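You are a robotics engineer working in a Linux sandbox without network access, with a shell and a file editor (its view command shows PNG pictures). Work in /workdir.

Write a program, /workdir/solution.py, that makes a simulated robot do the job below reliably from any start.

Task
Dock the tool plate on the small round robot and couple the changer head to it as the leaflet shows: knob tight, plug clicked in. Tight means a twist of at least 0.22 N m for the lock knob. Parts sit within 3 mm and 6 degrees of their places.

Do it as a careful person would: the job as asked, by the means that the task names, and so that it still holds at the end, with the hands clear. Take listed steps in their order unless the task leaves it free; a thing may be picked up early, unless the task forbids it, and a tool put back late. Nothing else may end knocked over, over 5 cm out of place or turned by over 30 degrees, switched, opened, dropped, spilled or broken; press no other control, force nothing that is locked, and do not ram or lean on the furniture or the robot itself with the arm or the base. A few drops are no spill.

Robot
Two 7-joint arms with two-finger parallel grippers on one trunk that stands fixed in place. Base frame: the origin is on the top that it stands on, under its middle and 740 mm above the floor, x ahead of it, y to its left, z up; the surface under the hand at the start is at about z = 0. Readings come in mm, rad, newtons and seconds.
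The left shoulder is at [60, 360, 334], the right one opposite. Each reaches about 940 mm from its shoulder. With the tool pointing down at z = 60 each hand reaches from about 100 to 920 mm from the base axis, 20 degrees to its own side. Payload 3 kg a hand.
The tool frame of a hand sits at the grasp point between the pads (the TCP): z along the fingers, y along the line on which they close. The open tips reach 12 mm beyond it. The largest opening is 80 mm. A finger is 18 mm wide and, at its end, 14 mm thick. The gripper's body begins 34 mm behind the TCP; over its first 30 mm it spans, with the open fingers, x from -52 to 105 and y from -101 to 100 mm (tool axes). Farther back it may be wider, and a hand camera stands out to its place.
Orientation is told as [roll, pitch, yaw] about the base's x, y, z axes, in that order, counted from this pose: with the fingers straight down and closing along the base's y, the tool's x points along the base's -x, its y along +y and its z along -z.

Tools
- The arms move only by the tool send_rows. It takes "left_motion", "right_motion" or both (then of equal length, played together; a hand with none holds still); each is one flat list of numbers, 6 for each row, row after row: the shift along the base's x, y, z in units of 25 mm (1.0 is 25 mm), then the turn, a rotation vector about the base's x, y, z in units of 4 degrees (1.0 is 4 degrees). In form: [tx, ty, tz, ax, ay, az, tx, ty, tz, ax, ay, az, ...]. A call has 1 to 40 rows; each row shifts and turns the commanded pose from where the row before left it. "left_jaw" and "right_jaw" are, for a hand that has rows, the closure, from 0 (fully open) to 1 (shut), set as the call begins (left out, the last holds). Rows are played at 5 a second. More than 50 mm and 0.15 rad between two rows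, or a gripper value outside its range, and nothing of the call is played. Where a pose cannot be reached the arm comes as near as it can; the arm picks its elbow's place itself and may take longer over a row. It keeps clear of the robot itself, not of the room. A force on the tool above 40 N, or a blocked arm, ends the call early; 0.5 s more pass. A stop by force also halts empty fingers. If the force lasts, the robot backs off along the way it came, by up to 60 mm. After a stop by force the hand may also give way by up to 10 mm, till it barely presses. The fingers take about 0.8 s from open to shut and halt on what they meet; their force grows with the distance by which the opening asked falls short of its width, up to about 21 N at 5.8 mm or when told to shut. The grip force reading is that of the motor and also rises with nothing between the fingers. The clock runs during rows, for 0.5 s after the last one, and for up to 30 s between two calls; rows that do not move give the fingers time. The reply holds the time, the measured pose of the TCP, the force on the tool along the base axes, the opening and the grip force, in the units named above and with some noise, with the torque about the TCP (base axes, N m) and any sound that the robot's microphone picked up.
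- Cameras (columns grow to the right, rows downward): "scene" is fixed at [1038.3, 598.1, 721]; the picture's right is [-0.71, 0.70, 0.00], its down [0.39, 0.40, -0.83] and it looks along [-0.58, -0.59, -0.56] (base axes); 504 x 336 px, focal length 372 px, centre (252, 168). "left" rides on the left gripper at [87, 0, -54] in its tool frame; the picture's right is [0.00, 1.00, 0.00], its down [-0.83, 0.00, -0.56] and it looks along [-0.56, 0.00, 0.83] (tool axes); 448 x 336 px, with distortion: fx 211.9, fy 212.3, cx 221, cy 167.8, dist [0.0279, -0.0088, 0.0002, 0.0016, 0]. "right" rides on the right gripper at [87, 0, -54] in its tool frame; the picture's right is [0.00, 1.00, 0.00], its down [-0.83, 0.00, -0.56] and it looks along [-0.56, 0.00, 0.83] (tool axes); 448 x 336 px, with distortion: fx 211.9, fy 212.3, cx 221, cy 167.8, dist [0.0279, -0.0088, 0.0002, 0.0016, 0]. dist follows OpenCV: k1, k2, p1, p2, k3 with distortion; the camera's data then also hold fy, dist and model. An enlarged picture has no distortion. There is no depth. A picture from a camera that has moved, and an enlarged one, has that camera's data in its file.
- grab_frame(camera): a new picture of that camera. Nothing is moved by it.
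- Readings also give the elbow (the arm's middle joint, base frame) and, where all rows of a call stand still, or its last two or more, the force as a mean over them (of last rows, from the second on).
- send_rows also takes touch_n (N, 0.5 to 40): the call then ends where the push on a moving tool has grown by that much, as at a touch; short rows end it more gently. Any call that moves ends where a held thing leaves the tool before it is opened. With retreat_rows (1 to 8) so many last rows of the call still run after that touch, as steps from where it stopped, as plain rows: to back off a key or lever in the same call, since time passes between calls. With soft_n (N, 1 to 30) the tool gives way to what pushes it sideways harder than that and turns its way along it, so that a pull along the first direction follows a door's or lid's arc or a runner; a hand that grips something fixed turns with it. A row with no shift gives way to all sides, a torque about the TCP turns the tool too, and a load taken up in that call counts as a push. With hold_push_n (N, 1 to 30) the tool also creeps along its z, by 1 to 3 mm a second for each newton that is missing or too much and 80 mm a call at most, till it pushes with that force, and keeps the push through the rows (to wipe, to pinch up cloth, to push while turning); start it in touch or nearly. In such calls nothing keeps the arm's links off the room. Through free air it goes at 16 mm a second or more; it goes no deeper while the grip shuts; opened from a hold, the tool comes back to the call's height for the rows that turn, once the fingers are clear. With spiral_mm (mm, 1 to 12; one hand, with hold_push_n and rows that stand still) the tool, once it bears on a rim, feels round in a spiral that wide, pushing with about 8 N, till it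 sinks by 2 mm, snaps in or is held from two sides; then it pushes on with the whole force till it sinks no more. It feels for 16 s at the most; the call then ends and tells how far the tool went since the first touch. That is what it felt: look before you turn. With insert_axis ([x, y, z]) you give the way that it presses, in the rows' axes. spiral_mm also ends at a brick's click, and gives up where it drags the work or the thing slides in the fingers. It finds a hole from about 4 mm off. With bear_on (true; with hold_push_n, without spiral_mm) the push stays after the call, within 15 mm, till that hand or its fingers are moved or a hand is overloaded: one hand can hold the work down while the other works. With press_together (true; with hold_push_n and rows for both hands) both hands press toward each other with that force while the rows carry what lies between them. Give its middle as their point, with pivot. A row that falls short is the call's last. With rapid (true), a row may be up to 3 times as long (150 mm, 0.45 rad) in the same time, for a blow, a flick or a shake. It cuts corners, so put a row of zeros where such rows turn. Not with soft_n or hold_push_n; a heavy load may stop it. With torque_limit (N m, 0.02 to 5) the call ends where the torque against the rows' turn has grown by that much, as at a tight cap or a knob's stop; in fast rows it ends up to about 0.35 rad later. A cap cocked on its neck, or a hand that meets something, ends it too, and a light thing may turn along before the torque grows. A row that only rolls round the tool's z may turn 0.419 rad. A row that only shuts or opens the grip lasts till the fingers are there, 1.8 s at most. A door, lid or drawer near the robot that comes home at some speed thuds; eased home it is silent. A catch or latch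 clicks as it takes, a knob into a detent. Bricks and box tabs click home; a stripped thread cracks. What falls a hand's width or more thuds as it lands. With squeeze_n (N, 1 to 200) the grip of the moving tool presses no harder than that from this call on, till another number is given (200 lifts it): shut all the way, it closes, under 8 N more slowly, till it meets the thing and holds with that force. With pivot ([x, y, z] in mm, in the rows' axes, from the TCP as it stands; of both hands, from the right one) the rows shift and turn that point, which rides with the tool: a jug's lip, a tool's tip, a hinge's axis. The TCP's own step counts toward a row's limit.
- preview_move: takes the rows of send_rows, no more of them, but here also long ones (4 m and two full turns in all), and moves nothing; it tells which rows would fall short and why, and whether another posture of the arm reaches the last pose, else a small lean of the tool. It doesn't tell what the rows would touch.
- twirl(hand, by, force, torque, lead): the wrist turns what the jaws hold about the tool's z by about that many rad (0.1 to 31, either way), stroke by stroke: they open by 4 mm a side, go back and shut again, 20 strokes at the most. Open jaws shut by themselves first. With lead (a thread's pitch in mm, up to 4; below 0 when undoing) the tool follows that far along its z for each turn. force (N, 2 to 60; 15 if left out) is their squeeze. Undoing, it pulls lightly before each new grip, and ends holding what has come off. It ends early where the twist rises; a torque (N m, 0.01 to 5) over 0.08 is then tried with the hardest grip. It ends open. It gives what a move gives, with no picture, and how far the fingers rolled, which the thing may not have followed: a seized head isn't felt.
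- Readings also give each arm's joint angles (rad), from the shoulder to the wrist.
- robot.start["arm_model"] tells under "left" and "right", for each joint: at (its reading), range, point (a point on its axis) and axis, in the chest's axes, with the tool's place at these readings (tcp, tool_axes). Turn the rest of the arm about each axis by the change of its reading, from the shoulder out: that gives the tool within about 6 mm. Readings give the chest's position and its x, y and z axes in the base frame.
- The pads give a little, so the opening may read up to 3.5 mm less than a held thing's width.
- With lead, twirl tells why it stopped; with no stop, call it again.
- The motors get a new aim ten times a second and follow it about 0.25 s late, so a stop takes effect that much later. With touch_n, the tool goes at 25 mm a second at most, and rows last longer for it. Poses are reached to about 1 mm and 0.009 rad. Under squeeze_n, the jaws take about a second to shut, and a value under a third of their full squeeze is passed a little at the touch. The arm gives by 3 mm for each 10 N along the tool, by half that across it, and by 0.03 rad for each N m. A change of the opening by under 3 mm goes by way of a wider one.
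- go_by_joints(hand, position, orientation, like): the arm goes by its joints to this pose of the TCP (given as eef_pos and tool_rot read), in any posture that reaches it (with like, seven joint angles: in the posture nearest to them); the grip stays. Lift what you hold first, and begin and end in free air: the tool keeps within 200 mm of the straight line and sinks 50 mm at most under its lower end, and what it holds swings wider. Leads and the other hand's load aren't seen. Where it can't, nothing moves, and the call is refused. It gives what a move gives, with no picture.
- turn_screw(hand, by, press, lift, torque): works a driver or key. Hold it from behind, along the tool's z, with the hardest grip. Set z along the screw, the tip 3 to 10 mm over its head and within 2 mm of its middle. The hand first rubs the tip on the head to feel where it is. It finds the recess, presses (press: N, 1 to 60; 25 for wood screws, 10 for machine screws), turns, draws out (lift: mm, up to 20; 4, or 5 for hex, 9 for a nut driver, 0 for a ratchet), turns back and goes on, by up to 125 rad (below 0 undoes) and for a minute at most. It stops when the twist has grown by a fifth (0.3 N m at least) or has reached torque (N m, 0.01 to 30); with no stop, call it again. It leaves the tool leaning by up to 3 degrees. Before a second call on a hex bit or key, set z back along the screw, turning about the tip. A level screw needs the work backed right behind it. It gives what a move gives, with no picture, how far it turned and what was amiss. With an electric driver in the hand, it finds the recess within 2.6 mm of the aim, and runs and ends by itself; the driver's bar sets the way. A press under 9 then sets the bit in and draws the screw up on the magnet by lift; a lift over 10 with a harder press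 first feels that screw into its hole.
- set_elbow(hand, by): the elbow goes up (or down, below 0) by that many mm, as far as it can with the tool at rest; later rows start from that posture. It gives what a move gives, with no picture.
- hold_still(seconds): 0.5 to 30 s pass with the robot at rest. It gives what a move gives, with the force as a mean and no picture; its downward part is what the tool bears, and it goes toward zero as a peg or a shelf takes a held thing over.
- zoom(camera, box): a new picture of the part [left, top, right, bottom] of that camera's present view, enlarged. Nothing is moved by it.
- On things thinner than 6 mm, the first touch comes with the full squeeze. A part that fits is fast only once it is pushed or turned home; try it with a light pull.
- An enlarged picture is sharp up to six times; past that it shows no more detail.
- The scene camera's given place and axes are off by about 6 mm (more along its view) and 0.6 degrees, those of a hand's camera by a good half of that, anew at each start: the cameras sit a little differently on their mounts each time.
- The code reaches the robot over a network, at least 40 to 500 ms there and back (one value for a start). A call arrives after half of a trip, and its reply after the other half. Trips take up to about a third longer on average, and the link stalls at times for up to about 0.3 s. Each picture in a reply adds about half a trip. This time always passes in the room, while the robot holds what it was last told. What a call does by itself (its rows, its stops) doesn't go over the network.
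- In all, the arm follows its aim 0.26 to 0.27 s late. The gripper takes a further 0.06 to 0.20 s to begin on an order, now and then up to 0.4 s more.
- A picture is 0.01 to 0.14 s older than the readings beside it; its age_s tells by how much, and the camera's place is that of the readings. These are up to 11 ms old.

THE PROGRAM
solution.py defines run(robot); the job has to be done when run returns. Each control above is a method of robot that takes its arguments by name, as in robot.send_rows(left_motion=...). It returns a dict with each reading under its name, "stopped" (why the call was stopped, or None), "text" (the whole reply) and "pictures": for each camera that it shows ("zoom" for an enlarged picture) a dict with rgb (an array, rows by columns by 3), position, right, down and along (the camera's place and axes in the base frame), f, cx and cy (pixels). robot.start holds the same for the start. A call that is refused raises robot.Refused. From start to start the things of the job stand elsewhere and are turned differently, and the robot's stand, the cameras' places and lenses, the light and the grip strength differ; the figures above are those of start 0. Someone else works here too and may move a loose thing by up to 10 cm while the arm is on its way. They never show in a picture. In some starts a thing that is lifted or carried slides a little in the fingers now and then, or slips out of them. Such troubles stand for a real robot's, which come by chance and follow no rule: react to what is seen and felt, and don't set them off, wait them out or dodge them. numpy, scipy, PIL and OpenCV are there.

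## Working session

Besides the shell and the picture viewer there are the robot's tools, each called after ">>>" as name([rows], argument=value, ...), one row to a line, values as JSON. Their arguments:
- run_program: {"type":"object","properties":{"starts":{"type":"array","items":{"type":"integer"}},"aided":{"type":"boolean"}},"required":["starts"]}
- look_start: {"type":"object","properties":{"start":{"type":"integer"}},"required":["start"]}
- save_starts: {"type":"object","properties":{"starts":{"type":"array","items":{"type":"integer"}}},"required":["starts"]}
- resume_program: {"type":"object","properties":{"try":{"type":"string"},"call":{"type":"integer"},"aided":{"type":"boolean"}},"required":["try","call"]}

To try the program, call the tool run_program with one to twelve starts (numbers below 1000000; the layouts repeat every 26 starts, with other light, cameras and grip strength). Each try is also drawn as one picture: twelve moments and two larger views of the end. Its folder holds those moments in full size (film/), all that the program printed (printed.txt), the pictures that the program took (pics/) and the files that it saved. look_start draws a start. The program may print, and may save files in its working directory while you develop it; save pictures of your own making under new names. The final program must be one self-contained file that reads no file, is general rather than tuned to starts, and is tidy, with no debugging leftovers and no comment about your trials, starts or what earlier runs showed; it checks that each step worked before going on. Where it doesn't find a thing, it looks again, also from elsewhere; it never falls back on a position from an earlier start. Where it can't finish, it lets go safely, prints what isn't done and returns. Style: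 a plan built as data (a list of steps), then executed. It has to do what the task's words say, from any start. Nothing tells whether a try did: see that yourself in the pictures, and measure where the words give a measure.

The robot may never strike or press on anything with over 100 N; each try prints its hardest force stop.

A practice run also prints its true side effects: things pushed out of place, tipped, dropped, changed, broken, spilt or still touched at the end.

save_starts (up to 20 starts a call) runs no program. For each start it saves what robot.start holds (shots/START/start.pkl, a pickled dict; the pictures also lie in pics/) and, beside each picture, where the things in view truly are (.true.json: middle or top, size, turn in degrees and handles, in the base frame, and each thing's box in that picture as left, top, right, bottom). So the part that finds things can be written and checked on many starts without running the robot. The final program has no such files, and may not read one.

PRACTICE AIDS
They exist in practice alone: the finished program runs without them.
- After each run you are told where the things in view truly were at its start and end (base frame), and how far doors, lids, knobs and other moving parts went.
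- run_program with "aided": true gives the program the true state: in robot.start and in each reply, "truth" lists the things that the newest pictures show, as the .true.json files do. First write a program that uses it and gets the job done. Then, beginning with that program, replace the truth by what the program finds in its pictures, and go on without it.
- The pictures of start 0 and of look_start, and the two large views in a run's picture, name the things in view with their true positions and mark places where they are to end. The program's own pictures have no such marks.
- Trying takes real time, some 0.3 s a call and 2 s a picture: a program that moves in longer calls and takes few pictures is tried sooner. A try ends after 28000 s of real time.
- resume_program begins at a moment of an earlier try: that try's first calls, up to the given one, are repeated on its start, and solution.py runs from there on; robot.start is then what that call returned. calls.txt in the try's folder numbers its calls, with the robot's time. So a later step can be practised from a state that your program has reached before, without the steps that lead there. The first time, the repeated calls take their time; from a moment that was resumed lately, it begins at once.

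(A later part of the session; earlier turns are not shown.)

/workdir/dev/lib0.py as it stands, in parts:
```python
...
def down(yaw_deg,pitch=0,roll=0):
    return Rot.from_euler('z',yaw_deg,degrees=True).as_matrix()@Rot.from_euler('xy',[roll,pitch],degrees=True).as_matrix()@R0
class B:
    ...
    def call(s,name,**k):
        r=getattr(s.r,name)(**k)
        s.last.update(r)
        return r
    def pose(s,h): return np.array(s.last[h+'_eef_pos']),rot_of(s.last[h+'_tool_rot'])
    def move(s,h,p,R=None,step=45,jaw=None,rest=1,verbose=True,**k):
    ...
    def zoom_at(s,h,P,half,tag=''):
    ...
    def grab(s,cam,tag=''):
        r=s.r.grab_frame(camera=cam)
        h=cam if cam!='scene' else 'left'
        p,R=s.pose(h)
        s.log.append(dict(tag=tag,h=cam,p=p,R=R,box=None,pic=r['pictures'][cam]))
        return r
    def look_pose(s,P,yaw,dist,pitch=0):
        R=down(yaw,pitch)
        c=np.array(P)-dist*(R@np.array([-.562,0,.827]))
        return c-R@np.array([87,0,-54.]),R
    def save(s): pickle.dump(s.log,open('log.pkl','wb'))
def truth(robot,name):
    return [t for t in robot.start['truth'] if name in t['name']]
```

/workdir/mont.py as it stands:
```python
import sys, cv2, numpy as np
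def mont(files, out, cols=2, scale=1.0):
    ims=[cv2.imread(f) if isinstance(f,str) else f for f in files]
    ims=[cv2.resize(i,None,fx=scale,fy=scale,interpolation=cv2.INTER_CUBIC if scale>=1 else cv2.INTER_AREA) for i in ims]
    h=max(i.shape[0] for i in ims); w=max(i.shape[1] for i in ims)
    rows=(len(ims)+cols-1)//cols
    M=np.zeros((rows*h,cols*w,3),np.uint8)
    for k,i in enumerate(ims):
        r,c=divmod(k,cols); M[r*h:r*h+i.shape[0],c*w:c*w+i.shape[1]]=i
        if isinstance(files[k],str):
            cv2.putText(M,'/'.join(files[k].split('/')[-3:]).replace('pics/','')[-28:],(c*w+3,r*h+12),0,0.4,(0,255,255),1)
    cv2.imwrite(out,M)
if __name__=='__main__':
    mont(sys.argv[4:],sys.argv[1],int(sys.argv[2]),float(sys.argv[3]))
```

>>> run_program(starts=[3], aided=true)

```text
start 3: the program ran to its end; ended at 73 s after 69 calls; force stops 0; side effects: none; picture: runs/004_start3/film.png
truly, at the start (base frame, mm): blue rest post middle [689.0, 96.0, 25.0], turned -78.0 degrees; orange rest post middle [754.0, -186.0, 25.0], turned -28.0 degrees; oval tool plate middle [507.0, 152.0, 27.0], turned -153.0 degrees; guide pin middle [757.0, -137.0, 18.0], turned -165.0 degrees; guide pin middle [776.0, 49.0, 18.0], turned -31.0 degrees; changer head middle [269.0, -46.0, 13.0], turned 54.0 degrees; lock knob middle [672.0, -208.0, 9.0], turned 147.0 degrees; code plug middle [620.0, 123.0, 22.0], turned -131.0 degrees; leaflet middle [741.0, -386.0, 133.0], turned -173.0 degrees; small round robot middle [500.0, -80.0, 50.0], turned -180.0 degrees; peg holder middle [770.0, -60.0, 9.0], turned -180.0 degrees
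truly, at the end (base frame, mm): blue rest post middle [689.0, 96.0, 25.0], turned -78.0 degrees; orange rest post middle [754.0, -186.0, 25.0], turned -28.0 degrees; oval tool plate middle [507.0, 152.0, 27.0], turned -153.0 degrees; guide pin middle [757.0, -137.0, 18.0], turned -165.0 degrees; guide pin middle [776.0, 49.0, 18.0], turned -31.0 degrees; lock knob middle [672.0, -208.0, 9.0], turned 147.0 degrees; code plug middle [620.0, 123.0, 22.0], turned -131.0 degrees; small round robot middle [500.0, -80.0, 50.0], turned -180.0 degrees; peg holder middle [770.0, -60.0, 9.0], turned -180.0 degrees; leaflet middle [741.0, -386.0, 133.0], turned -173.0 degrees
  0.1 -0.1] [ 0.19 -0.09 -0.09] None F [0.2, 0.9, 0.1] w 80.2 [] 36.0
move left [450 250 180] err [-0.8  1.  -0.4] [-0.2  -0.12  0.37] None F [-0.5, -0.4, -0.6] w 80.2 [] 37.6
move left [450 250 180] err [ 1.   0.2 -0.1] [-0.06  0.1  -0.21] None F [0.0, -1.0, 0.7] w 80.2 [] 38.4
move left [450 250 180] err [-0.1 -0.3  0.7] [-0.06  0.1  -0.09] None F [-0.8, -0.3, 0.0] w 80.2 [] 39.2
move left [450 250 180] err [-0.2 -0.3 -0.1] [-0.06  0.1  -0.09] None F [-0.4, 0.9, -0.6] w 80.2 [] 40.0
move left [650   0 250] err [-0.1  0.2  1.7] [0.25 0.14 0.08] None F [0.7, -0.2, -0.4] w 80.2 [] 42.3
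move left [650   0 250] err [ 0.  -0.4 -0.3] [ 0.16 -0.04  0.08] None F [0.8, -0.5, -0.4] w 80.2 [] 43.1
move left [650   0 250] err [-0.1 -0.2 -0.8] [-0.35 -0.2   0.14] None F [0.3, -0.4, -0.5] w 80.2 [] 43.9
move left [650   0 250] err [-0.1  0.   0.5] [ 0.16 -0.04  0.08] None F [0.8, 0.5, 0.2] w 80.2 [] 44.7
move left [593.  275.9 235.5] err [-0.8 -0.1 -0.8] [ 0.05 -0.22 -0.1 ] None F [0.7, -0.6, -0.6] w 80.2 [] 48.5
move left [593.  275.9 155.5] err [ 0.6 -0.2 -1. ] [-0.02  0.18 -0.13] None F [0.2, 0.6, -0.4] w 80.2 [] 49.8
move left [662.  248.9 238.5] err [0.5 0.8 1.2] [-0.03  0.22 -0.16] None F [0.9, 0.1, -0.6] w 80.2 [] 51.3
move left [662.  248.9 158.5] err [-0.1 -0.4 -0.5] [ 0.18 -0.29  0.38] None F [0.6, 0.7, 0.4] w 80.2 [] 52.5
move left [749.  201.9 231.5] err [ 0.2 -0.9 -0.3] [-0.21 -0.04 -0.21] None F [0.2, -1.1, 1.4] w 80.2 [] 54.1
move left [749.  201.9 151.5] err [1.1 1.2 1. ] [-0.2  -0.13 -0.14] None F [0.7, 0.0, 0.3] w 80.2 [] 55.3
move left [480.  304.9 240.5] err [-1.5 -0.6 -0.5] [ 0.28 -0.18  0.08] None F [0.4, 0.6, 0.8] w 80.2 [] 57.7
move left [480.  304.9 160.5] err [0.6 0.1 0.7] [-0.    0.41 -0.13] None F [0.2, 0.2, -0.3] w 80.2 [] 59.0
move left [600 100 300] err [ 0.5  1.4 -0.1] [ 0.11 -0.11  0.29] None F [-0.3, -0.5, 0.2] w 80.2 [] 62.1
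move left [600 100 300] err [ 0.   0.1 -0.4] [ 0.11 -0.11 -0.17] None F [0.4, 0.0, -0.4] w 0.2 [] 63.9
move left [600 100 300] err [ 0.4 -1.   0.8] [ 0.11 -0.11 -0.17] None F [-0.1, 0.6, 0.6] w 12.0 [] 66.1
move left [600 100 300] err [-0.5 -0.3 -0.3] [-0.    0.11  0.29] None F [-0.2, 0.3, 0.4] w 23.9 [] 67.9
move left [600 100 300] err [-0.5  0.8 -0.5] [ 0.    0.11 -0.17] None F [0.6, 0.7, 0.3] w 40.2 [] 69.7
move left [600 100 300] err [-0.2 -0.3 -0.5] [ 0.    0.11 -0.17] None F [0.1, 0.4, 0.3] w 56.2 [] 71.5
move left [600 100 300] err [-0.1 -0.1  0.5] [-0.    0.11  0.29] None F [-1.0, 0.1, 0.6] w 79.9 [] 73.3
```

```bash
cd /workdir; head -48 runs/004_start3/printed.txt | cut -c1-150; python3 mont.py v/a.png 3 1.4 $(ls runs/004_start3/pics/*zoom.png) $(ls runs/004_start3/pics/*left.png | tail -1)
```

```text
move right [ 450 -450  400] err [ 0.6 -0.5  1.1] [ 0.   -0.11  0.  ] None F [-0.3, 0.3, -0.1] w 79.9 [] 2.0
move left [520. 100. 200.] err [-0.2  0.4  0.7] [0.11 0.   0.11] None F [-0.1, -0.2, 0.0] w 80.2 [] 3.4
hold [520.0, 100.9, 200.3] [0.0, 0.0, 0.0] [-0.6, -0.2, -0.8] [0.01, 0.01, -0.03]
hold [520.0, 100.9, 200.3] [0.0, 0.0, 0.0] [-0.2, -0.9, -0.5] [-0.01, -0.04, -0.03]
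hold [520.0, 100.9, 200.3] [0.0, 0.0, 0.0] [0.5, -0.2, 0.2] [0.0, -0.02, -0.03]
zero [520.0, 100.9, 200.3] [0.0, 0.0, 0.0] 7.5
zero [520.0, 100.9, 200.3] [0.0, 0.0, 0.0] 8.4
zero [520.0, 100.9, 200.3] [0.0, 0.0, 0.0] 9.2
move left [520. 100. 200.] err [-0.5 -0.7  0.4] [0. 0. 0.] None F [0.0, 0.7, -0.4] w 80.2 [] 10.0
move left [520. 100. 200.] err [ 0.5 -0.6  0.3] [0. 0. 0.] None F [-0.8, -0.6, -0.9] w 80.2 [] 10.8
move left [520. 100. 200.] err [ 0.1  0.7 -1.1] [0. 0. 0.] None F [0.3, 0.0, -0.3] w 80.2 [] 11.6
move left [520. 100. 200.] err [-0.8 -0.8  0.3] [0. 0. 0.] None F [0.3, 0.0, 0.3] w 80.2 [] 12.4
(0.3, 0, 0) [1.3 0.3 0. ] [520.5, 99.5, 200.3] [0.0, 0.0, 0.0]
(0.3, 0, 0) [-0.1  0.  -0.1] [520.4, 99.5, 200.2] [0.0, 0.0, 0.0]
(0.3, 0, 0) [0.  0.  0.1] [520.4, 99.5, 200.3] [0.0, 0.0, 0.0]
(0.3, 0, 0) [0. 0. 0.] [520.4, 99.5, 200.3] [0.0, 0.0, 0.0]
(-0.3, 0, 0) [0. 0. 0.] [520.4, 99.5, 200.3] [0.0, 0.0, 0.0]
(-0.3, 0, 0) [ 0.   0.  -0.1] [520.4, 99.5, 200.2] [0.0, 0.0, 0.0]
(-0.3, 0, 0) [0.  0.  0.1] [520.4, 99.5, 200.3] [0.0, 0.0, 0.0]
(-0.3, 0, 0) [ 0.   0.  -0.1] [520.4, 99.5, 200.2] [0.0, 0.0, 0.0]
(0, 0.3, 0) [-1.4  0.7  0. ] [519.0, 100.2, 200.2] [0.0, 0.0, 0.0]
(0, 0.3, 0) [ 0.5 -0.3 -0.1] [519.5, 99.9, 200.1] [0.0, 0.0, 0.0]
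(0, 0.3, 0) [0. 0. 0.] [519.5, 99.9, 200.1] [0.0, 0.0, 0.0]
(0, 0.3, 0) [-0.3  1.   0.1] [519.2, 100.9, 200.2] [0.0, 0.0, 0.0]
(0, -0.3, 0) [ 0.  -0.1  0. ] [519.2, 100.8, 200.2] [0.0, 0.0, 0.0]
(0, -0.3, 0) [ 0.4 -0.8 -0.2] [519.6, 100.0, 200.0] [0.0, 0.0, 0.0]
(0, -0.3, 0) [0.  0.1 0. ] [519.6, 100.1, 200.0] [0.0, 0.0, 0.0]
(0, -0.3, 0) [0. 0. 0.] [519.6, 100.1, 200.0] [0.0, 0.0, 0.0]
(0, 0, -2) [ 0.6 -0.6 -1.4] [520.2, 99.5, 198.6] [0.0, 0.0, 0.0]
(0, 0, -2) [-0.4  0.2 -1.9] [519.8, 99.7, 196.7] [0.0, 0.0, 0.0]
(0, 0, -2) [ 0.   0.1 -2.2] [519.8, 99.8, 194.5] [0.0, 0.0, 0.0]
(0, 0, -10) [ -0.5  -0.7 -10.5] [519.3, 99.1, 184.0] [0.0, 0.0, 0.0]
(0, 0, -10) [ 0.1  0.1 -9.9] [519.4, 99.2, 174.1] [0.0, 0.0, 0.0]
(0, 0, -10) [ 0.   0.  -9.7] [519.4, 99.2, 164.4] [0.0, 0.0, 0.0]
(0, 0, 10) [0.3 0.6 9.5] [519.7, 99.8, 173.9] [0.0, 0.0, 0.0]
(0, 0, 10) [-0.1 -0.4 10.1] [519.6, 99.4, 184.0] [0.0, 0.0, 0.0]
move left [600 150 150] err [-0.3  0.5  0. ] [0.26 0.02 0.08] None F [0.0, -0.4, 0.5] w 80.2 [] 33.5
move left [600 150 150] err [-0.3 -0.2  0. ] [-0.29 -0.3  -0.09] None F [0.7, 0.0, -0.2] w 80.2 [] 34.3
move left [600 150 150] err [-0.1 -0.3  0. ] [ 0.06  0.36 -0.09] None F [-0.4, 0.5, -0.4] w 80.2 [] 35.1
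move left [600 150 150] err [ 0.6  0.1 -0.1] [ 0.19 -0.09 -0.09] None F [0.2, 0.9, 0.1] w 80.2 [] 36.0
move left [450 250 180] err [-0.8  1.  -0.4] [-0.2  -0.12  0.37] None F [-0.5, -0.4, -0.6] w 80.2 [] 37.6
move left [450 250 180] err [ 1.   0.2 -0.1] [-0.06  0.1  -0.21] None F [0.0, -1.0, 0.7] w 80.2 [] 38.4
move left [450 250 180] err [-0.1 -0.3  0.7] [-0.06  0.1  -0.09] None F [-0.8, -0.3, 0.0] w 80.2 [] 39.2
move left [450 250 180] err [-0.2 -0.3 -0.1] [-0.06  0.1  -0.09] None F [-0.4, 0.9, -0.6] w 80.2 [] 40.0
move left [650   0 250] err [-0.1  0.2  1.7] [0.25 0.14 0.08] None F [0.7, -0.2, -0.4] w 80.2 [] 42.3
move left [650   0 250] err [ 0.  -0.4 -0.3] [ 0.16 -0.04  0.08] None F [0.8, -0.5, -0.4] w 80.2 [] 43.1
move left [650   0 250] err [-0.1 -0.2 -0.8] [-0.35 -0.2   0.14] None F [0.3, -0.4, -0.5] w 80.2 [] 43.9
move left [650   0 250] err [-0.1  0.   0.5] [ 0.16 -0.04  0.08] None F [0.8, 0.5, 0.2] w 80.2 [] 44.7
```

View /workdir/v/a.png

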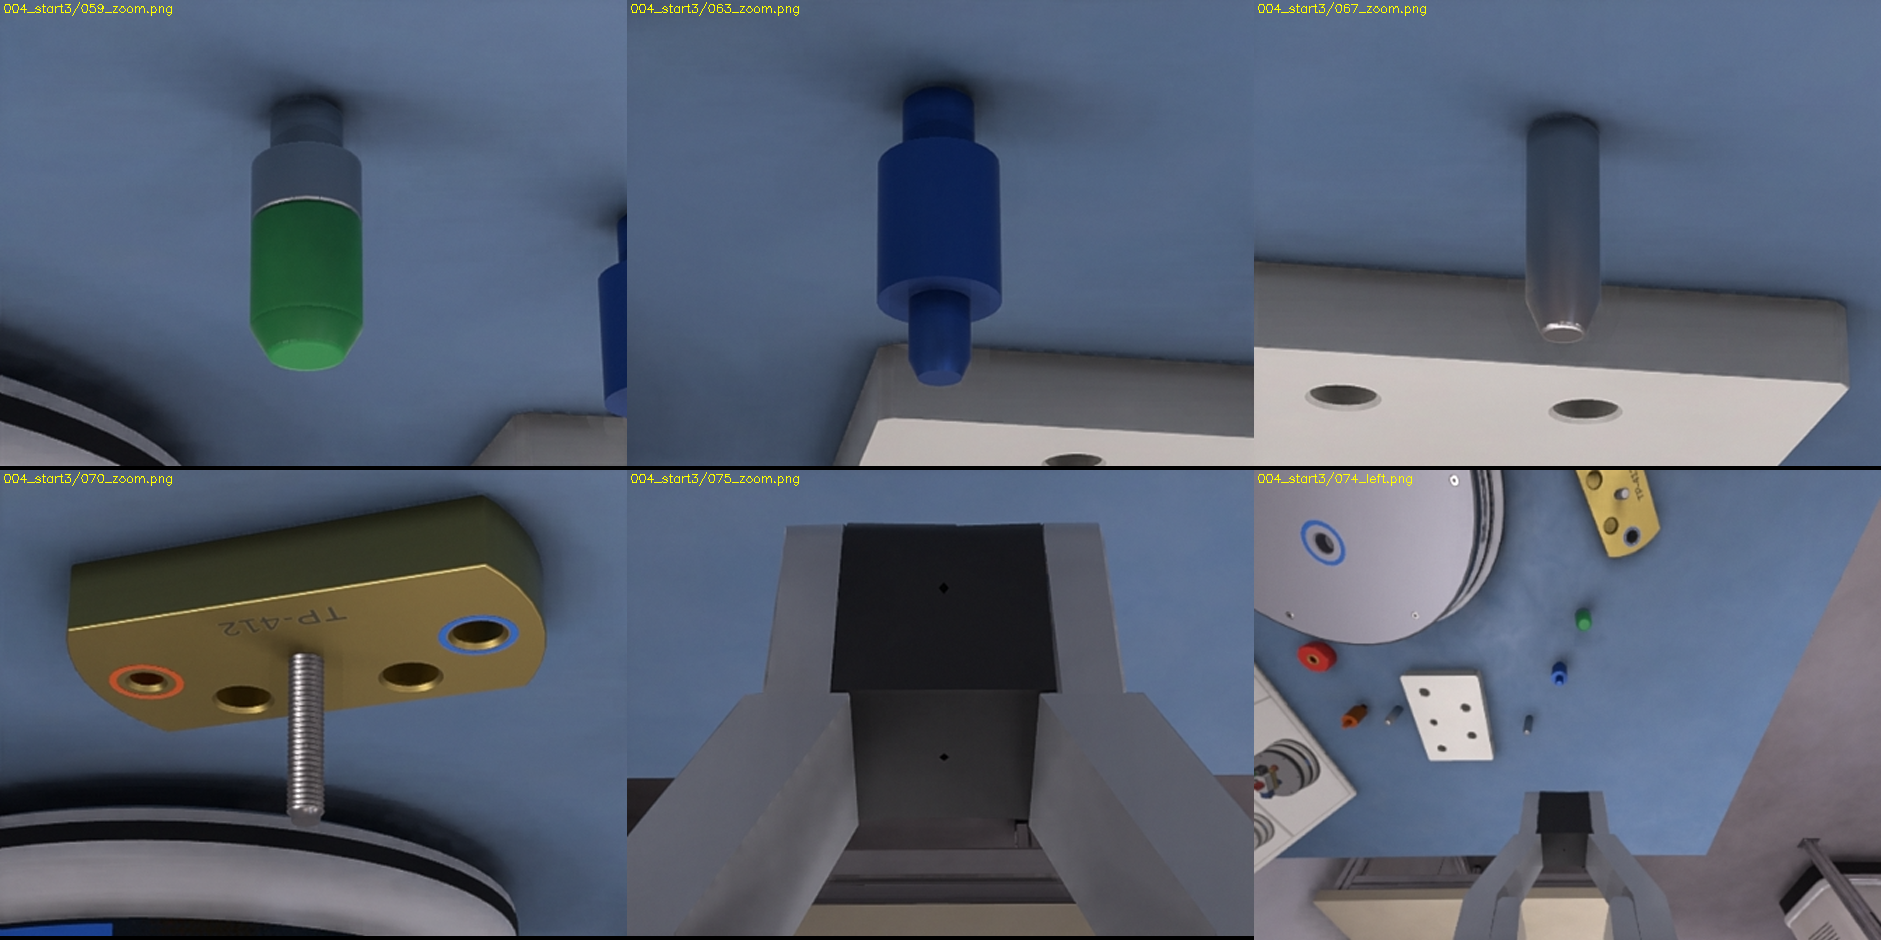

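```bash
cd /workdir; cat > dev/fit0.py <<'EOF'
import numpy as np, cv2, pickle
from scipy.spatial.transform import Rotation as Rot
from scipy.optimize import least_squares
from scipy.ndimage import map_coordinates, gaussian_filter1d
class V:
    def __init__(s,pic):
        s.rgb=pic['rgb'].astype(np.float32); s.P=np.array(pic['position'],float)
        A=np.array([pic['right'],pic['down'],pic['along']],float).T
        s.A=Rot.from_matrix(A).as_matrix(); s.f=pic['f']; s.cx=pic['cx']; s.cy=pic['cy']
    def cam(s,d):
        return s.P+s.A@d[:3], s.A@Rot.from_rotvec(d[3:6]/100).as_matrix()
    def proj(s,X,d,off=-0.5):
        P,A=s.cam(d); q=(X-P)@A
        k=1+(d[6]/100 if len(d)>6 else 0)
        return np.stack([s.cx+off+k*s.f*q[...,0]/q[...,2], s.cy+off+k*s.f*q[...,1]/q[...,2]],-1)
    def back(s,uv,z,d):
        P,A=s.cam(d); r=A@np.array([(uv[0]+.5-s.cx)/s.f,(uv[1]+.5-s.cy)/s.f,1]); return P+r*(z-P[2])/r[2]
    def ortho(s,c,yaw,half,res,d):
        g=np.arange(-half,half,res); u,v=np.meshgrid(g,-g)
        ca,sa=np.cos(yaw),np.sin(yaw)
        X=np.stack([c[0]+ca*u-sa*v,c[1]+sa*u+ca*v,np.full_like(u,c[2])],-1)
        uv=s.proj(X,d).astype(np.float32)
        return cv2.remap(s.rgb,uv[...,0],uv[...,1],cv2.INTER_CUBIC).clip(0,255).astype(np.uint8)
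def circle(c,r,a0=0,a1=360,n=48):
    a=np.radians(np.linspace(a0,a1,n,endpoint=False)); z=0*a
    return np.array(c)+r*np.stack([np.cos(a),np.sin(a),z],1), np.stack([np.cos(a),np.sin(a),z],1)
def line(p,q,nrm,n=24):
    t=np.linspace(0,1,n)[:,None]; return np.array(p)*(1-t)+np.array(q)*t, np.tile(np.array(nrm,float),(n,1))
def measure(v,X,N,d,w,chan=None):
    u=v.proj(X,d); T=np.cross([0,0,1.],N); t=v.proj(X+0.01*T,d)-u
    n=np.stack([t[:,1],-t[:,0]],1); n/=np.linalg.norm(n,axis=1)[:,None]
    o=v.proj(X+0.01*N,d)-u; n*=np.sign((o*n).sum(1))[:,None]
    s=np.arange(-w-2,w+2.01,.5); pts=u[:,None]+s[None,:,None]*n[:,None]
    prof=np.stack([map_coordinates(v.rgb[...,k],[pts[...,1],pts[...,0]],order=1,mode='nearest') for k in range(3)],-1)
    g=gaussian_filter1d(prof,1.5,axis=1,order=1)*2
    sc=np.linalg.norm(g,axis=2) if chan is None else g@np.array(chan,float)
    sc=sc[:,3:-3]; s=s[3:-3]; k=sc[:,1:-1].argmax(1)+1; i=np.arange(len(k))
    a,b,c=sc[i,k-1],sc[i,k],sc[i,k+1]
    e=s[k]+.25*(a-c)/np.minimum(a-2*b+c,-1e-6)
    H,W=v.rgb.shape[:2]
    ok=(b>2)&(b>=a)&(b>=c)&(u[:,0]>3)&(u[:,0]<W-4)&(u[:,1]>3)&(u[:,1]<H-4)
    return u+e[:,None]*n,n,ok
def solve(items,par,free,ws,show=None):
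    """items: (view, model(par)->list of (X,N,chan))"""
    par=dict(par)
    def cal(p): return np.array([p['d%d'%i] for i in range(7)])
    for w in ws:
        M=[[measure(v,X,N,cal(par),w,ch) for X,N,ch in m(par)] for v,m in items]
        def res(x,split=False):
            p=dict(par); p.update(zip(free,x)); out=[]
            for (v,m),mm in zip(items,M):
                out.append(np.concatenate([(((v.proj(X,cal(p))-e)*n).sum(1))[ok] for (X,N,ch),(e,n,ok) in zip(m(p),mm)]))
            return out if split else np.concatenate(out)
        r=least_squares(res,[par[k] for k in free],loss='cauchy',f_scale=max(.5,w/4),max_nfev=30)
        par.update(zip(free,r.x))
    print('med res',[round(float(np.median(np.abs(o))),2) for o in res(r.x,True)])
    if show:
        ims=[]
        for v,m in items:
            im=cv2.resize(v.rgb[...,::-1].astype(np.uint8),None,fx=2,fy=2,interpolation=cv2.INTER_CUBIC)
            for X,N,ch in m(par):
                for u in v.proj(X,cal(par)): cv2.circle(im,(int((u[0]*2+.5)*16),int((u[1]*2+.5)*16)),12,(0,255,0),-1,cv2.LINE_AA,4)
            ims.append(im)
        from mont import mont
        mont(ims,show,3,.7)
    return par
def place(parts,p,pre):
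    a=np.radians(p[pre+'yaw']); R=np.array([[np.cos(a),-np.sin(a),0],[np.sin(a),np.cos(a),0],[0,0,1]])
    c=np.array([p[pre+'x'],p[pre+'y'],0])
    return [(X@R.T+c,N@R.T,ch) for X,N,ch in parts]
EOF
cat > dev/m1.py <<'EOF'
import sys; sys.path[:0]=['dev','.']
from fit0 import *
L=pickle.load(open('runs/003_start3/log.pkl','rb'))
d=np.zeros(7)
pl=[V(l['pic']) for l in L if l['tag']=='plate']; rb=[V(l['pic']) for l in L if l['tag']=='rob' and l['box']]; hd=[V(l['pic']) for l in L if l['tag']=='head']
for v in pl+rb: print(v.f,v.cx,v.cy,v.rgb.shape)
def grid(im,half,res):
    im=im[...,::-1].copy()
    for g in range(-int(half//10)*10,int(half)+1,10):
        k=int(round((g+half)/res)); 
        if k<im.shape[0]:
            im[k,::3]=(0,255,0); im[::3,k]=(0,255,0); cv2.putText(im,str(g),(k+2,10),0,.35,(255,255,255),1)
    return im
from mont import mont
mont([grid(pl[3].ortho([507,152,16],np.radians(-153),60,.2,d),60,.2),grid(pl[4].ortho([507,152,16],np.radians(-153),60,.2,d),60,.2),grid(rb[1].ortho([500,-80,100],np.radians(-180),60,.2,d),60,.2),
 grid(hd[0].ortho([269,-46,24],np.radians(54),90,.3,d),90,.3),grid(hd[2].ortho([269,-46,24],np.radians(54),90,.3,d),90,.3),grid(hd[6].ortho([269,-46,24],np.radians(54),90,.3,d),90,.3)],'v/a.png',3,1)
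EOF
python3 dev/m1.py
```

```text
729.3 225.8 157.1 (333, 448, 3)
722.1 224.1 155.5 (333, 448, 3)
721.5 224.1 152.1 (333, 448, 3)
726.5 226.0 164.0 (333, 448, 3)
726.5 226.0 164.0 (333, 448, 3)
744.7 222.5 157.0 (333, 448, 3)
744.7 226.0 170.8 (333, 448, 3)
737.2 227.7 169.1 (333, 448, 3)
736.6 222.5 165.6 (333, 448, 3)
```

View /workdir/v/a.png

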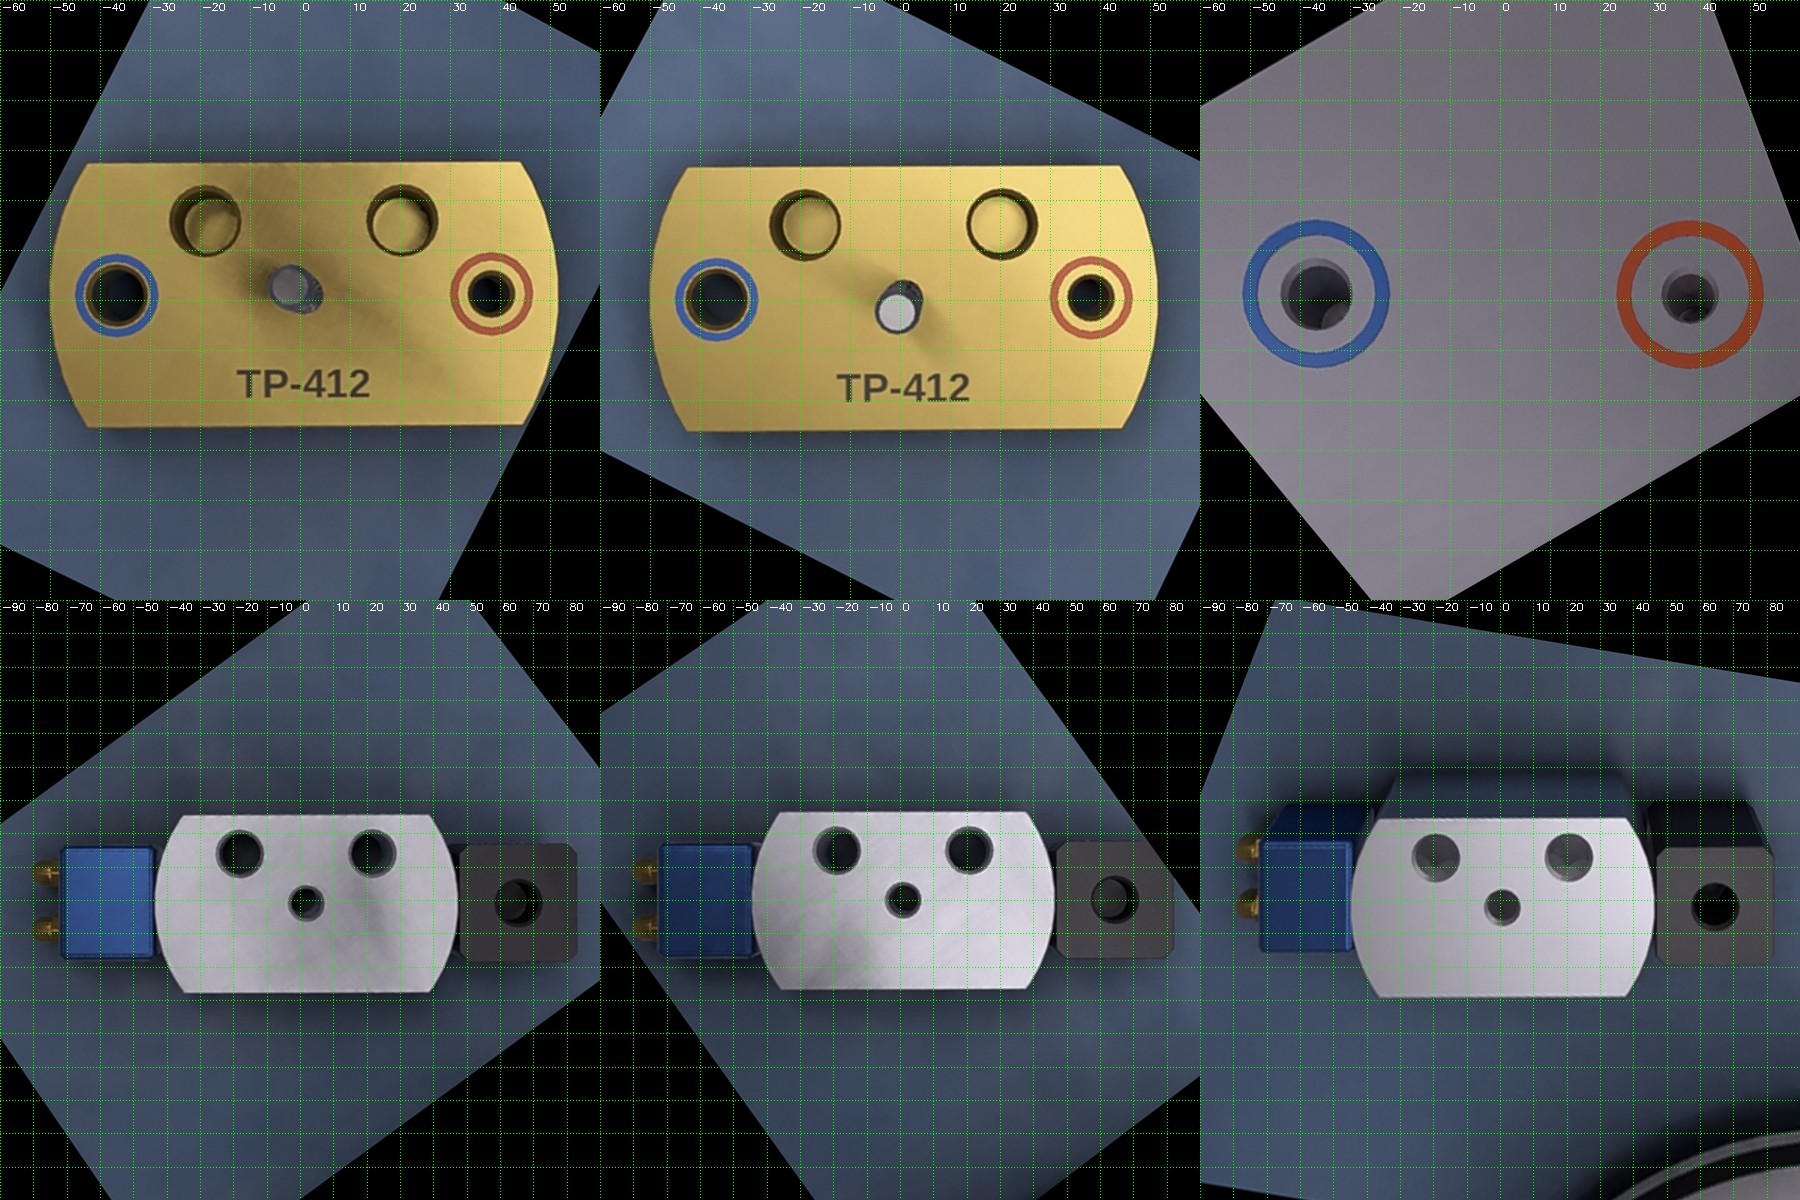

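```bash
cd /workdir; cat > dev/m2.py <<'EOF'
import sys; sys.path[:0]=['dev','.']
from fit0 import *
L=pickle.load(open('runs/003_start3/log.pkl','rb'))
pl=[V(l['pic']) for l in L if l['tag']=='plate']; rb=[V(l['pic']) for l in L if l['tag']=='rob' and l['box']]; hd=[V(l['pic']) for l in L if l['tag']=='head']
BL=np.array([-.7,0,.7]); OR=-BL
def m_rob(p):
    o=[]
    for s,ch in [(-1,BL),(1,np.array([.7,-.3,-.4]))]:
        c=[s*p['rs'],0,p['rz']]
        o+=[(*circle(c,p['rin']),ch),(*circle(c,p['rout']),-ch)]
    return place(o,p,'r')
def m_pl(p):
    z=p['pz']; o=[]
    Y=np.array([-.5,-.4,.7])
    o+=[(*circle([-p['ps'],0,z],p['pro']),-BL),(*circle([p['ps'],0,z],p['pro']),np.array([0,1,0.])),(*circle([p['ps'],0,z],p['pri']),np.array([0,-1,0.]))]
    for s in (-1,1):
        o+=[(*circle([s*p['phx'],p['phy'],z],p['phr']),np.array([.6,.6,.3]))]
        o+=[(*line([-40,s*p['pw'],z],[40,s*p['pw'],z],[0,s,0]),np.array([-.7,-.6,0]))]
        o+=[(*circle([0,0,z],p['pR'],90-90*s-27,90-90*s+27,20),np.array([-.7,-.6,0]))]
    return place(o,p,'p')
def m_hd(p):
    z=p['hz']; o=[]; W=np.array([.6,.6,.6])
    o+=[(*circle([0,0,z],p['hcr']),W)]
    for s in (-1,1):
        o+=[(*circle([s*p['hhx'],p['hhy'],z],p['hhr']),W)]
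        o+=[(*line([-34,s*p['hw'],z],[34,s*p['hw'],z],[0,s,0]),-W)]
        o+=[(*circle([0,0,z],p['hR'],90-90*s-30,90-90*s+30,20),-W)]
    o+=[(*circle([p['hsx'],0,p['hsz']],p['hsr']),W)]
    return place(o,p,'h')
par=dict(rx=500,ry=-80,ryaw=180,rz=100,rs=38,rin=12,rout=15,px=507,py=152,pyaw=-153,pz=14,ps=38,pro=8.4,pri=6.6,phx=20,phy=15,phr=7.2,pw=27,pR=52,
  hx=269,hy=-46,hyaw=54,hz=24,hcr=5.4,hhx=20,hhy=15,hhr=7.2,hw=27,hR=46,hsx=64,hsz=24,hsr=7.2,**{'d%d'%i:0. for i in range(7)})
items=[(v,m_rob) for v in rb]+[(v,m_pl) for v in pl]+[(v,m_hd) for v in hd]
D=['d%d'%i for i in range(6)]
par=solve(items,par,D+'rx ry ryaw px py pyaw pz hx hy hyaw hz'.split(),[14,8,5])
par=solve(items,par,[k for k in par if k not in('d6',)],[4,3,2],'v/a.png')
print({k:round(float(v),2) for k,v in par.items()})
par=solve(items,par,[k for k in par],[2,2])
print({k:round(float(v),2) for k,v in par.items()})
pickle.dump(par,open('dev/par3.pkl','wb'))
EOF
python3 dev/m2.py
```

```text
med res [0.24, 0.18, 0.27, 0.33, 0.42, 0.45, 0.38, 0.49, 0.39, 0.42, 1.04, 0.43, 1.12, 0.39, 0.8, 0.55, 0.73]
med res [0.06, 0.31, 0.19, 0.13, 0.16, 0.25, 0.16, 0.29, 0.27, 0.16, 0.25, 0.11, 0.32, 0.17, 0.24, 0.24, 0.16]
{'rx': 499.54, 'ry': -80.64, 'ryaw': 180.3, 'rz': 100.08, 'rs': 39.55, 'rin': 12.45, 'rout': 15.5, 'px': 506.27, 'py': 150.91, 'pyaw': -152.45, 'pz': 15.92, 'ps': 39.33, 'pro': 8.72, 'pri': 6.95, 'phx': 20.7, 'phy': 15.49, 'phr': 7.55, 'pw': 27.7, 'pR': 53.32, 'hx': 270.01, 'hy': -44.51, 'hyaw': 54.46, 'hz': 26.8, 'hcr': 5.69, 'hhx': 20.57, 'hhy': 15.45, 'hhr': 7.53, 'hw': 27.47, 'hR': 46.92, 'hsx': 65.79, 'hsz': 26.84, 'hsr': 7.5, 'd0': -0.89, 'd1': 0.31, 'd2': -11.45, 'd3': 0.34, 'd4': 0.54, 'd5': -0.46, 'd6': 0.0}
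med res [0.12, 0.34, 0.15, 0.13, 0.17, 0.21, 0.16, 0.25, 0.3, 0.16, 0.26, 0.11, 0.32, 0.17, 0.24, 0.21, 0.14]
{'rx': 499.59, 'ry': -80.65, 'ryaw': 180.31, 'rz': 100.2, 'rs': 39.56, 'rin': 12.45, 'rout': 15.5, 'px': 506.29, 'py': 150.92, 'pyaw': -152.44, 'pz': 16.01, 'ps': 39.45, 'pro': 8.75, 'pri': 6.96, 'phx': 20.77, 'phy': 15.54, 'phr': 7.58, 'pw': 27.79, 'pR': 53.5, 'hx': 270.01, 'hy': -44.49, 'hyaw': 54.47, 'hz': 26.92, 'hcr': 5.71, 'hhx': 20.67, 'hhy': 15.53, 'hhr': 7.57, 'hw': 27.61, 'hR': 47.16, 'hsx': 66.06, 'hsz': 27.03, 'hsr': 7.52, 'd0': -0.91, 'd1': 0.55, 'd2': -6.99, 'd3': 0.44, 'd4': 0.56, 'd5': -0.47, 'd6': -2.21}
```

```bash
cd /workdir; cat > dev/e3.py <<'EOF'
def run(robot):
    b=B(robot)
    rob=np.array(truth(robot,'round')[0]['centre'])+[0,0,50]
    b.move('right',[400,-430,420])
    def cal(h,sg):
        for yaw,pitch,dist,off in [(0,0,200,(0,70,0)),(0,0,200,(0,-70,0)),(-80*sg,0,200,(50,0,0)),(70*sg,0,200,(0,0,0)),(70*sg,25,300,(60,60,0)),(0,25,160,(0,0,0)),(0,-20,260,(0,0,0)),(0,0,350,(100,0,0))]:
            p,R=b.look_pose(rob+off,yaw,dist,pitch)
            b.move(h,p,R,verbose=False); b.zoom_at(h,rob,58,'rob')
    cal('left',1)
    rng=np.random.default_rng(0)
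    p,R=b.look_pose(rob,0,180,0); b.move('left',p,R)
    cmd=np.zeros(3)
    for i in range(14):
        d=rng.normal(size=3)*0.5; cmd+=d
        b.call('send_rows',left_motion=[x/25 for x in d]+[0,0,0]+[0]*6); print(np.round(cmd,2),np.round(b.pose('left')[0]-p,1),b.last['left_tool_rot'])
        b.zoom_at('left',rob,50,'small')
    plate=np.array(truth(robot,'plate')[0]['centre']); head=np.array(truth(robot,'head')[0]['centre'])
    b.move('left',[500,100,280],down(0))
    for off in [(0,80,0),(0,-80,0)]:
        p,R=b.look_pose(plate+off,0,220,0); b.move('left',p,R); b.zoom_at('left',plate-[0,0,10],55,'plate')
    b.move('left',[400,430,420],down(0))
    cal('right',-1)
    # look at the left gripper from the right camera
    b.move('right',[450,-300,350],down(0))
    p,R=b.look_pose([500,120,380],90,380,-56); b.move('right',p,R)
    for yaw,jaw in [(0,0),(-90,0),(-90,.75),(90,0),(45,0)]:
        b.move('left',[500,120,330],down(yaw),jaw=jaw,rest=4); b.grab('right','hand'); b.log[-1]['other']=b.pose('left')
        b.zoom_at('right',[500,120,390],100,'hand'); b.log[-1]['other']=b.pose('left')
        b.zoom_at('right',[500,120,340],40,'hand'); b.log[-1]['other']=b.pose('left')
    b.grab('left','finger'); robot.zoom(camera='left',box=[85,225,170,295])
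    b.save()
EOF
cat dev/lib0.py dev/e3.py > solution.py
```

```text
(no output)
```

>>> run_program(starts=[3], aided=true)

```text
start 3: the program ran to its end; ended at 95 s after 92 calls; force stops 0; side effects: none; picture: runs/005_start3/film.png
truly, at the start (base frame, mm): blue rest post middle [689.0, 96.0, 25.0], turned -78.0 degrees; orange rest post middle [754.0, -186.0, 25.0], turned -28.0 degrees; oval tool plate middle [507.0, 152.0, 27.0], turned -153.0 degrees; guide pin middle [757.0, -137.0, 18.0], turned -165.0 degrees; guide pin middle [776.0, 49.0, 18.0], turned -31.0 degrees; changer head middle [269.0, -46.0, 13.0], turned 54.0 degrees; lock knob middle [672.0, -208.0, 9.0], turned 147.0 degrees; code plug middle [620.0, 123.0, 22.0], turned -131.0 degrees; leaflet middle [741.0, -386.0, 133.0], turned -173.0 degrees; small round robot middle [500.0, -80.0, 50.0], turned -180.0 degrees; peg holder middle [770.0, -60.0, 9.0], turned -180.0 degrees
truly, at the end (base frame, mm): blue rest post middle [689.0, 96.0, 25.0], turned -78.0 degrees; orange rest post middle [754.0, -186.0, 25.0], turned -28.0 degrees; oval tool plate middle [507.0, 152.0, 27.0], turned -153.0 degrees; guide pin middle [757.0, -137.0, 18.0], turned -165.0 degrees; guide pin middle [776.0, 49.0, 18.0], turned -31.0 degrees; changer head middle [269.0, -46.0, 13.0], turned 54.0 degrees; lock knob middle [672.0, -208.0, 9.0], turned 147.0 degrees; code plug middle [620.0, 123.0, 22.0], turned -131.0 degrees; small round robot middle [500.0, -80.0, 50.0], turned -180.0 degrees; leaflet middle [741.0, -386.0, 133.0], turned -173.0 degrees
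move right [ 400 -430  420] err [ 1.1 -0.2 -0.1] [ 0.   -0.11  0.  ] None F [-0.3, 0.3, -0.1] w 79.9 [] 2.2
move left [485.8 -80.  194.9] err [ 0.8  0.4 -0.1] [ 0.    0.   -0.11] None F [-0.1, 1.2, -0.3] w 80.2 [] 24.1
[ 0.06 -0.07  0.32] [0.8 0.4 0.1] [0.0, 0.0, -0.002]
[ 0.12 -0.33  0.5 ] [0.8 0.4 0.1] [0.0, 0.0, -0.002]
[0.77 0.14 0.15] [1.8 0.9 0.1] [0.0, 0.0, -0.002]
[ 0.13 -0.17  0.17] [ 0.8  0.4 -0.1] [0.0, 0.0, -0.002]
[-1.03 -0.28 -0.45] [-0.2  0.2  0. ] [0.0, 0.0, -0.002]
[-1.39 -0.55 -0.61] [-0.1  0.2  0. ] [0.0, 0.0, -0.002]
[-1.19 -0.03 -0.68] [-0.1  0.2  0. ] [0.0, 0.0, -0.002]
[-0.5  -0.36 -0.5 ] [-0.1  0.2  0. ] [0.0, 0.0, -0.002]
[-0.05 -0.32 -0.87] [ 1.3 -0.6 -1. ] [0.0, 0.0, -0.002]
[-0.51 -0.55 -0.76] [ 1.3 -0.6 -1. ] [0.0, 0.0, -0.002]
[-1.02 -0.65 -0.84] [ 0.2 -0.6 -0.9] [0.0, 0.0, -0.002]
[-0.75 -0.54 -0.66] [ 0.2 -0.6 -0.9] [0.0, 0.0, -0.002]
[-1.08 -0.61 -0.27] [ 0.2 -0.6 -0.1] [0.0, 0.0, -0.002]
[-0.33 -1.24  0.49] [ 0.5 -1.   0.3] [0.0, 0.0, -0.002]
move left [500 100 280] err [-1.8  0.1  0.9] [ 0.   -0.23  0.4 ] None F [-0.2, -0.3, 0.4] w 80.2 [] 42.3
move left [470.4 232.  154.9] err [ 0.3  0.5 -0.4] [-0.23  0.11  0.  ] None F [0.1, 0.3, 0.0] w 80.2 [] 44.2
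move left [470.4  72.  154.9] err [ 0.3 -0.9  0.3] [ 0.12  0.23 -0.29] None F [0.4, 0.2, 0.8] w 80.2 [] 46.0
move left [400 430 420] err [ 0.3 -0.2 -0.2] [0.23 0.   0.  ] None F [0.0, 0.3, -1.0] w 80.2 [] 49.1
move right [ 450 -300  350] err [-0.6 -0.6  0.9] [0.11 0.   0.11] None F [-0.4, 0.3, -0.5] w 79.9 [] 72.3
move right [ 500.  -166.5  420.6] err [-14.5 -42.2 -21.4] [-14.1   13.57 -25.71] stopped in row 11 (right hand): the arm was blocked; the commanded pose is now the measured one F [0.5, 0.0, -0.3] w 79.9 [] 75.8
move left [500 120 330] err [ 0.3 -1.1  0.7] [-0.    0.11  0.11] None F [-0.4, -0.2, -0.3] w 80.2 [] 78.8
move left [500 120 330] err [ 0.8  1.  -1.1] [-0.29  0.23 -0.13] None F [-0.1, 0.2, 0.6] w 80.2 [] 83.1
move left [500 120 330] err [-0.1  0.   0.4] [ 0.11 -0.17 -0.01] None F [-0.2, 0.0, 0.4] w 19.8 [] 85.3
move left [500 120 330] err [-0.1 -0.5  0.4] [0.23 0.11 0.13] None F [-0.3, 0.0, 0.3] w 79.8 [] 92.2
move left [500 120 330] err [-0.6 -1.  -0.3] [-0.24 -0.06 26.22] None F [0.2, 0.4, 0.1] w 79.8 [] 94.0
```

```bash
cd /workdir; python3 mont.py v/a.png 4 1.05 $(ls runs/005_start3/pics/*.png | tail -17 | head -15)  $(ls runs/005_start3/pics/*.png | tail -1); cat > dev/m3.py <<'EOF'
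exec(open('dev/m2.py').read().split('par=dict')[0])
L5=pickle.load(open('runs/005_start3/log.pkl','rb'))
par=dict(rx=500,ry=-80,ryaw=180,rz=100,rs=38,rin=12,rout=15,px=507,py=152,pyaw=-153,pz=16,ps=38,pro=8.4,pri=6.6,phx=20,phy=15,phr=7.2,pw=27,pR=52,
  hx=269,hy=-46,hyaw=54,hz=26,hcr=5.4,hhx=20,hhy=15,hhr=7.2,hw=27,hR=46,hsx=64,hsz=26,hsr=7.2,**{'d%d'%i:0. for i in range(7)})
p0=dict(par)
D=['d%d'%i for i in range(6)]
for h in ['right','left']:
    it=[(V(l['pic']),m_rob) for l in L5 if l['tag']=='rob' and l['h']==h]
    par=solve(it,p0,D+'rx ry ryaw rz'.split(),[14,8,5])
    print({k:round(float(par[k]),2) for k in par if k[0] in 'rd'})
    par=solve(it,par,D+'rx ry ryaw rz rs rin rout'.split(),[3,2])
    print({k:round(float(par[k]),2) for k in par if k[0] in 'rd'})
    p2=solve(it,par,D+'rx ry ryaw rz rs rin rout d6'.split(),[3,2])
    print({k:round(float(p2[k]),2) for k in par if k[0] in 'rd'})
for l in L5:
    if l['tag']=='small':
        p2=solve([(V(l['pic']),m_rob)],par,['rx','ry'],[3,2]); print(round(p2['rx'],2),round(p2['ry'],2))
items=it+[(V(l['pic']),m_pl) for l in L5 if l['tag']=='plate']+[(v,m_rob) for v in rb]+[(v,m_pl) for v in pl]+[(v,m_hd) for v in hd]
par=solve(items,par,'px py pyaw pz hx hy hyaw hz'.split(),[14,8,5])
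par=solve(items,par,[k for k in par if k not in('d6',)],[4,3,2])
print({k:round(float(v),2) for k,v in par.items()})
pickle.dump(par,open('dev/par3.pkl','wb'))
EOF
python3 dev/m3.py
```

```text
med res [0.36, 0.36, 0.39, 0.23, 0.17, 0.37, 0.2, 0.34]
{'rx': 500.34, 'ry': -80.13, 'ryaw': 179.99, 'rz': 100.08, 'rs': 38.0, 'rin': 12.0, 'rout': 15.0, 'd0': 1.84, 'd1': 1.7, 'd2': 5.07, 'd3': -0.11, 'd4': 0.29, 'd5': 0.03, 'd6': 0.0}
med res [0.31, 0.38, 0.51, 0.17, 0.11, 0.34, 0.21, 0.39]
{'rx': 500.37, 'ry': -80.16, 'ryaw': 180.0, 'rz': 100.09, 'rs': 38.03, 'rin': 11.98, 'rout': 14.9, 'd0': 1.79, 'd1': 1.75, 'd2': 5.11, 'd3': -0.1, 'd4': 0.3, 'd5': 0.04, 'd6': 0.0}
med res [0.34, 0.38, 0.49, 0.16, 0.1, 0.33, 0.23, 0.29]
{'rx': 500.37, 'ry': -80.15, 'ryaw': 180.0, 'rz': 100.1, 'rs': 38.03, 'rin': 11.99, 'rout': 14.9, 'd0': 1.86, 'd1': 1.76, 'd2': 4.8, 'd3': -0.09, 'd4': 0.27, 'd5': 0.03, 'd6': 0.16}
med res [0.2, 0.15, 0.16, 0.24, 0.24, 0.23, 0.23, 0.48]
{'rx': 499.4, 'ry': -80.7, 'ryaw': 180.05, 'rz': 100.02, 'rs': 38.0, 'rin': 12.0, 'rout': 15.0, 'd0': -1.06, 'd1': 0.64, 'd2': -3.72, 'd3': 0.51, 'd4': 0.61, 'd5': 0.04, 'd6': 0.0}
med res [0.12, 0.06, 0.1, 0.12, 0.13, 0.18, 0.1, 0.7]
{'rx': 499.39, 'ry': -80.66, 'ryaw': 180.05, 'rz': 100.07, 'rs': 38.1, 'rin': 12.0, 'rout': 14.94, 'd0': -0.95, 'd1': 0.43, 'd2': -3.91, 'd3': 0.4, 'd4': 0.57, 'd5': 0.01, 'd6': 0.0}
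med res [0.12, 0.09, 0.12, 0.13, 0.14, 0.17, 0.1, 0.66]
{'rx': 499.4, 'ry': -80.66, 'ryaw': 180.06, 'rz': 100.11, 'rs': 38.11, 'rin': 12.0, 'rout': 14.94, 'd0': -0.93, 'd1': 0.39, 'd2': -3.44, 'd3': 0.37, 'd4': 0.56, 'd5': 0.01, 'd6': -0.26}
med res [0.15]
499.86 -80.94
med res [0.16]
499.86 -80.94
med res [0.08]
499.52 -80.58
med res [0.13]
499.67 -80.66
med res [0.13]
499.36 -80.57
med res [0.12]
499.43 -80.57
med res [0.14]
499.43 -80.57
med res [0.14]
499.34 -80.57
med res [0.16]
499.69 -80.69
med res [0.12]
499.59 -80.7
med res [0.15]
499.44 -80.73
med res [0.14]
499.44 -80.75
med res [0.08]
499.47 -80.49
med res [0.08]
499.49 -80.54
med res [0.12, 0.06, 0.11, 0.12, 0.13, 0.18, 0.1, 0.71, 0.65, 0.59, 0.15, 0.11, 0.6, 0.5, 0.34, 0.39, 0.34, 0.47, 0.36, 0.32, 1.21, 0.35, 1.1, 0.37, 0.81, 0.5, 0.82]
med res [0.37, 0.16, 0.09, 0.12, 0.11, 0.21, 0.16, 0.78, 0.33, 0.38, 0.09, 0.15, 0.49, 0.32, 0.24, 0.14, 0.31, 0.22, 0.31, 0.17, 0.24, 0.11, 0.36, 0.16, 0.26, 0.29, 0.29]
{'rx': 499.47, 'ry': -80.65, 'ryaw': 180.0, 'rz': 100.03, 'rs': 38.04, 'rin': 11.98, 'rout': 14.92, 'px': 506.28, 'py': 150.93, 'pyaw': -152.75, 'pz': 16.05, 'ps': 38.03, 'pro': 8.44, 'pri': 6.72, 'phx': 20.01, 'phy': 15.0, 'phr': 7.3, 'pw': 26.8, 'pR': 51.56, 'hx': 269.95, 'hy': -44.61, 'hyaw': 54.14, 'hz': 26.31, 'hcr': 5.53, 'hhx': 20.0, 'hhy': 15.03, 'hhr': 7.32, 'hw': 26.71, 'hR': 45.61, 'hsx': 63.96, 'hsz': 26.41, 'hsr': 7.29, 'd0': -0.75, 'd1': 0.46, 'd2': -3.55, 'd3': 0.41, 'd4': 0.48, 'd5': 0.08, 'd6': 0.0}
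```

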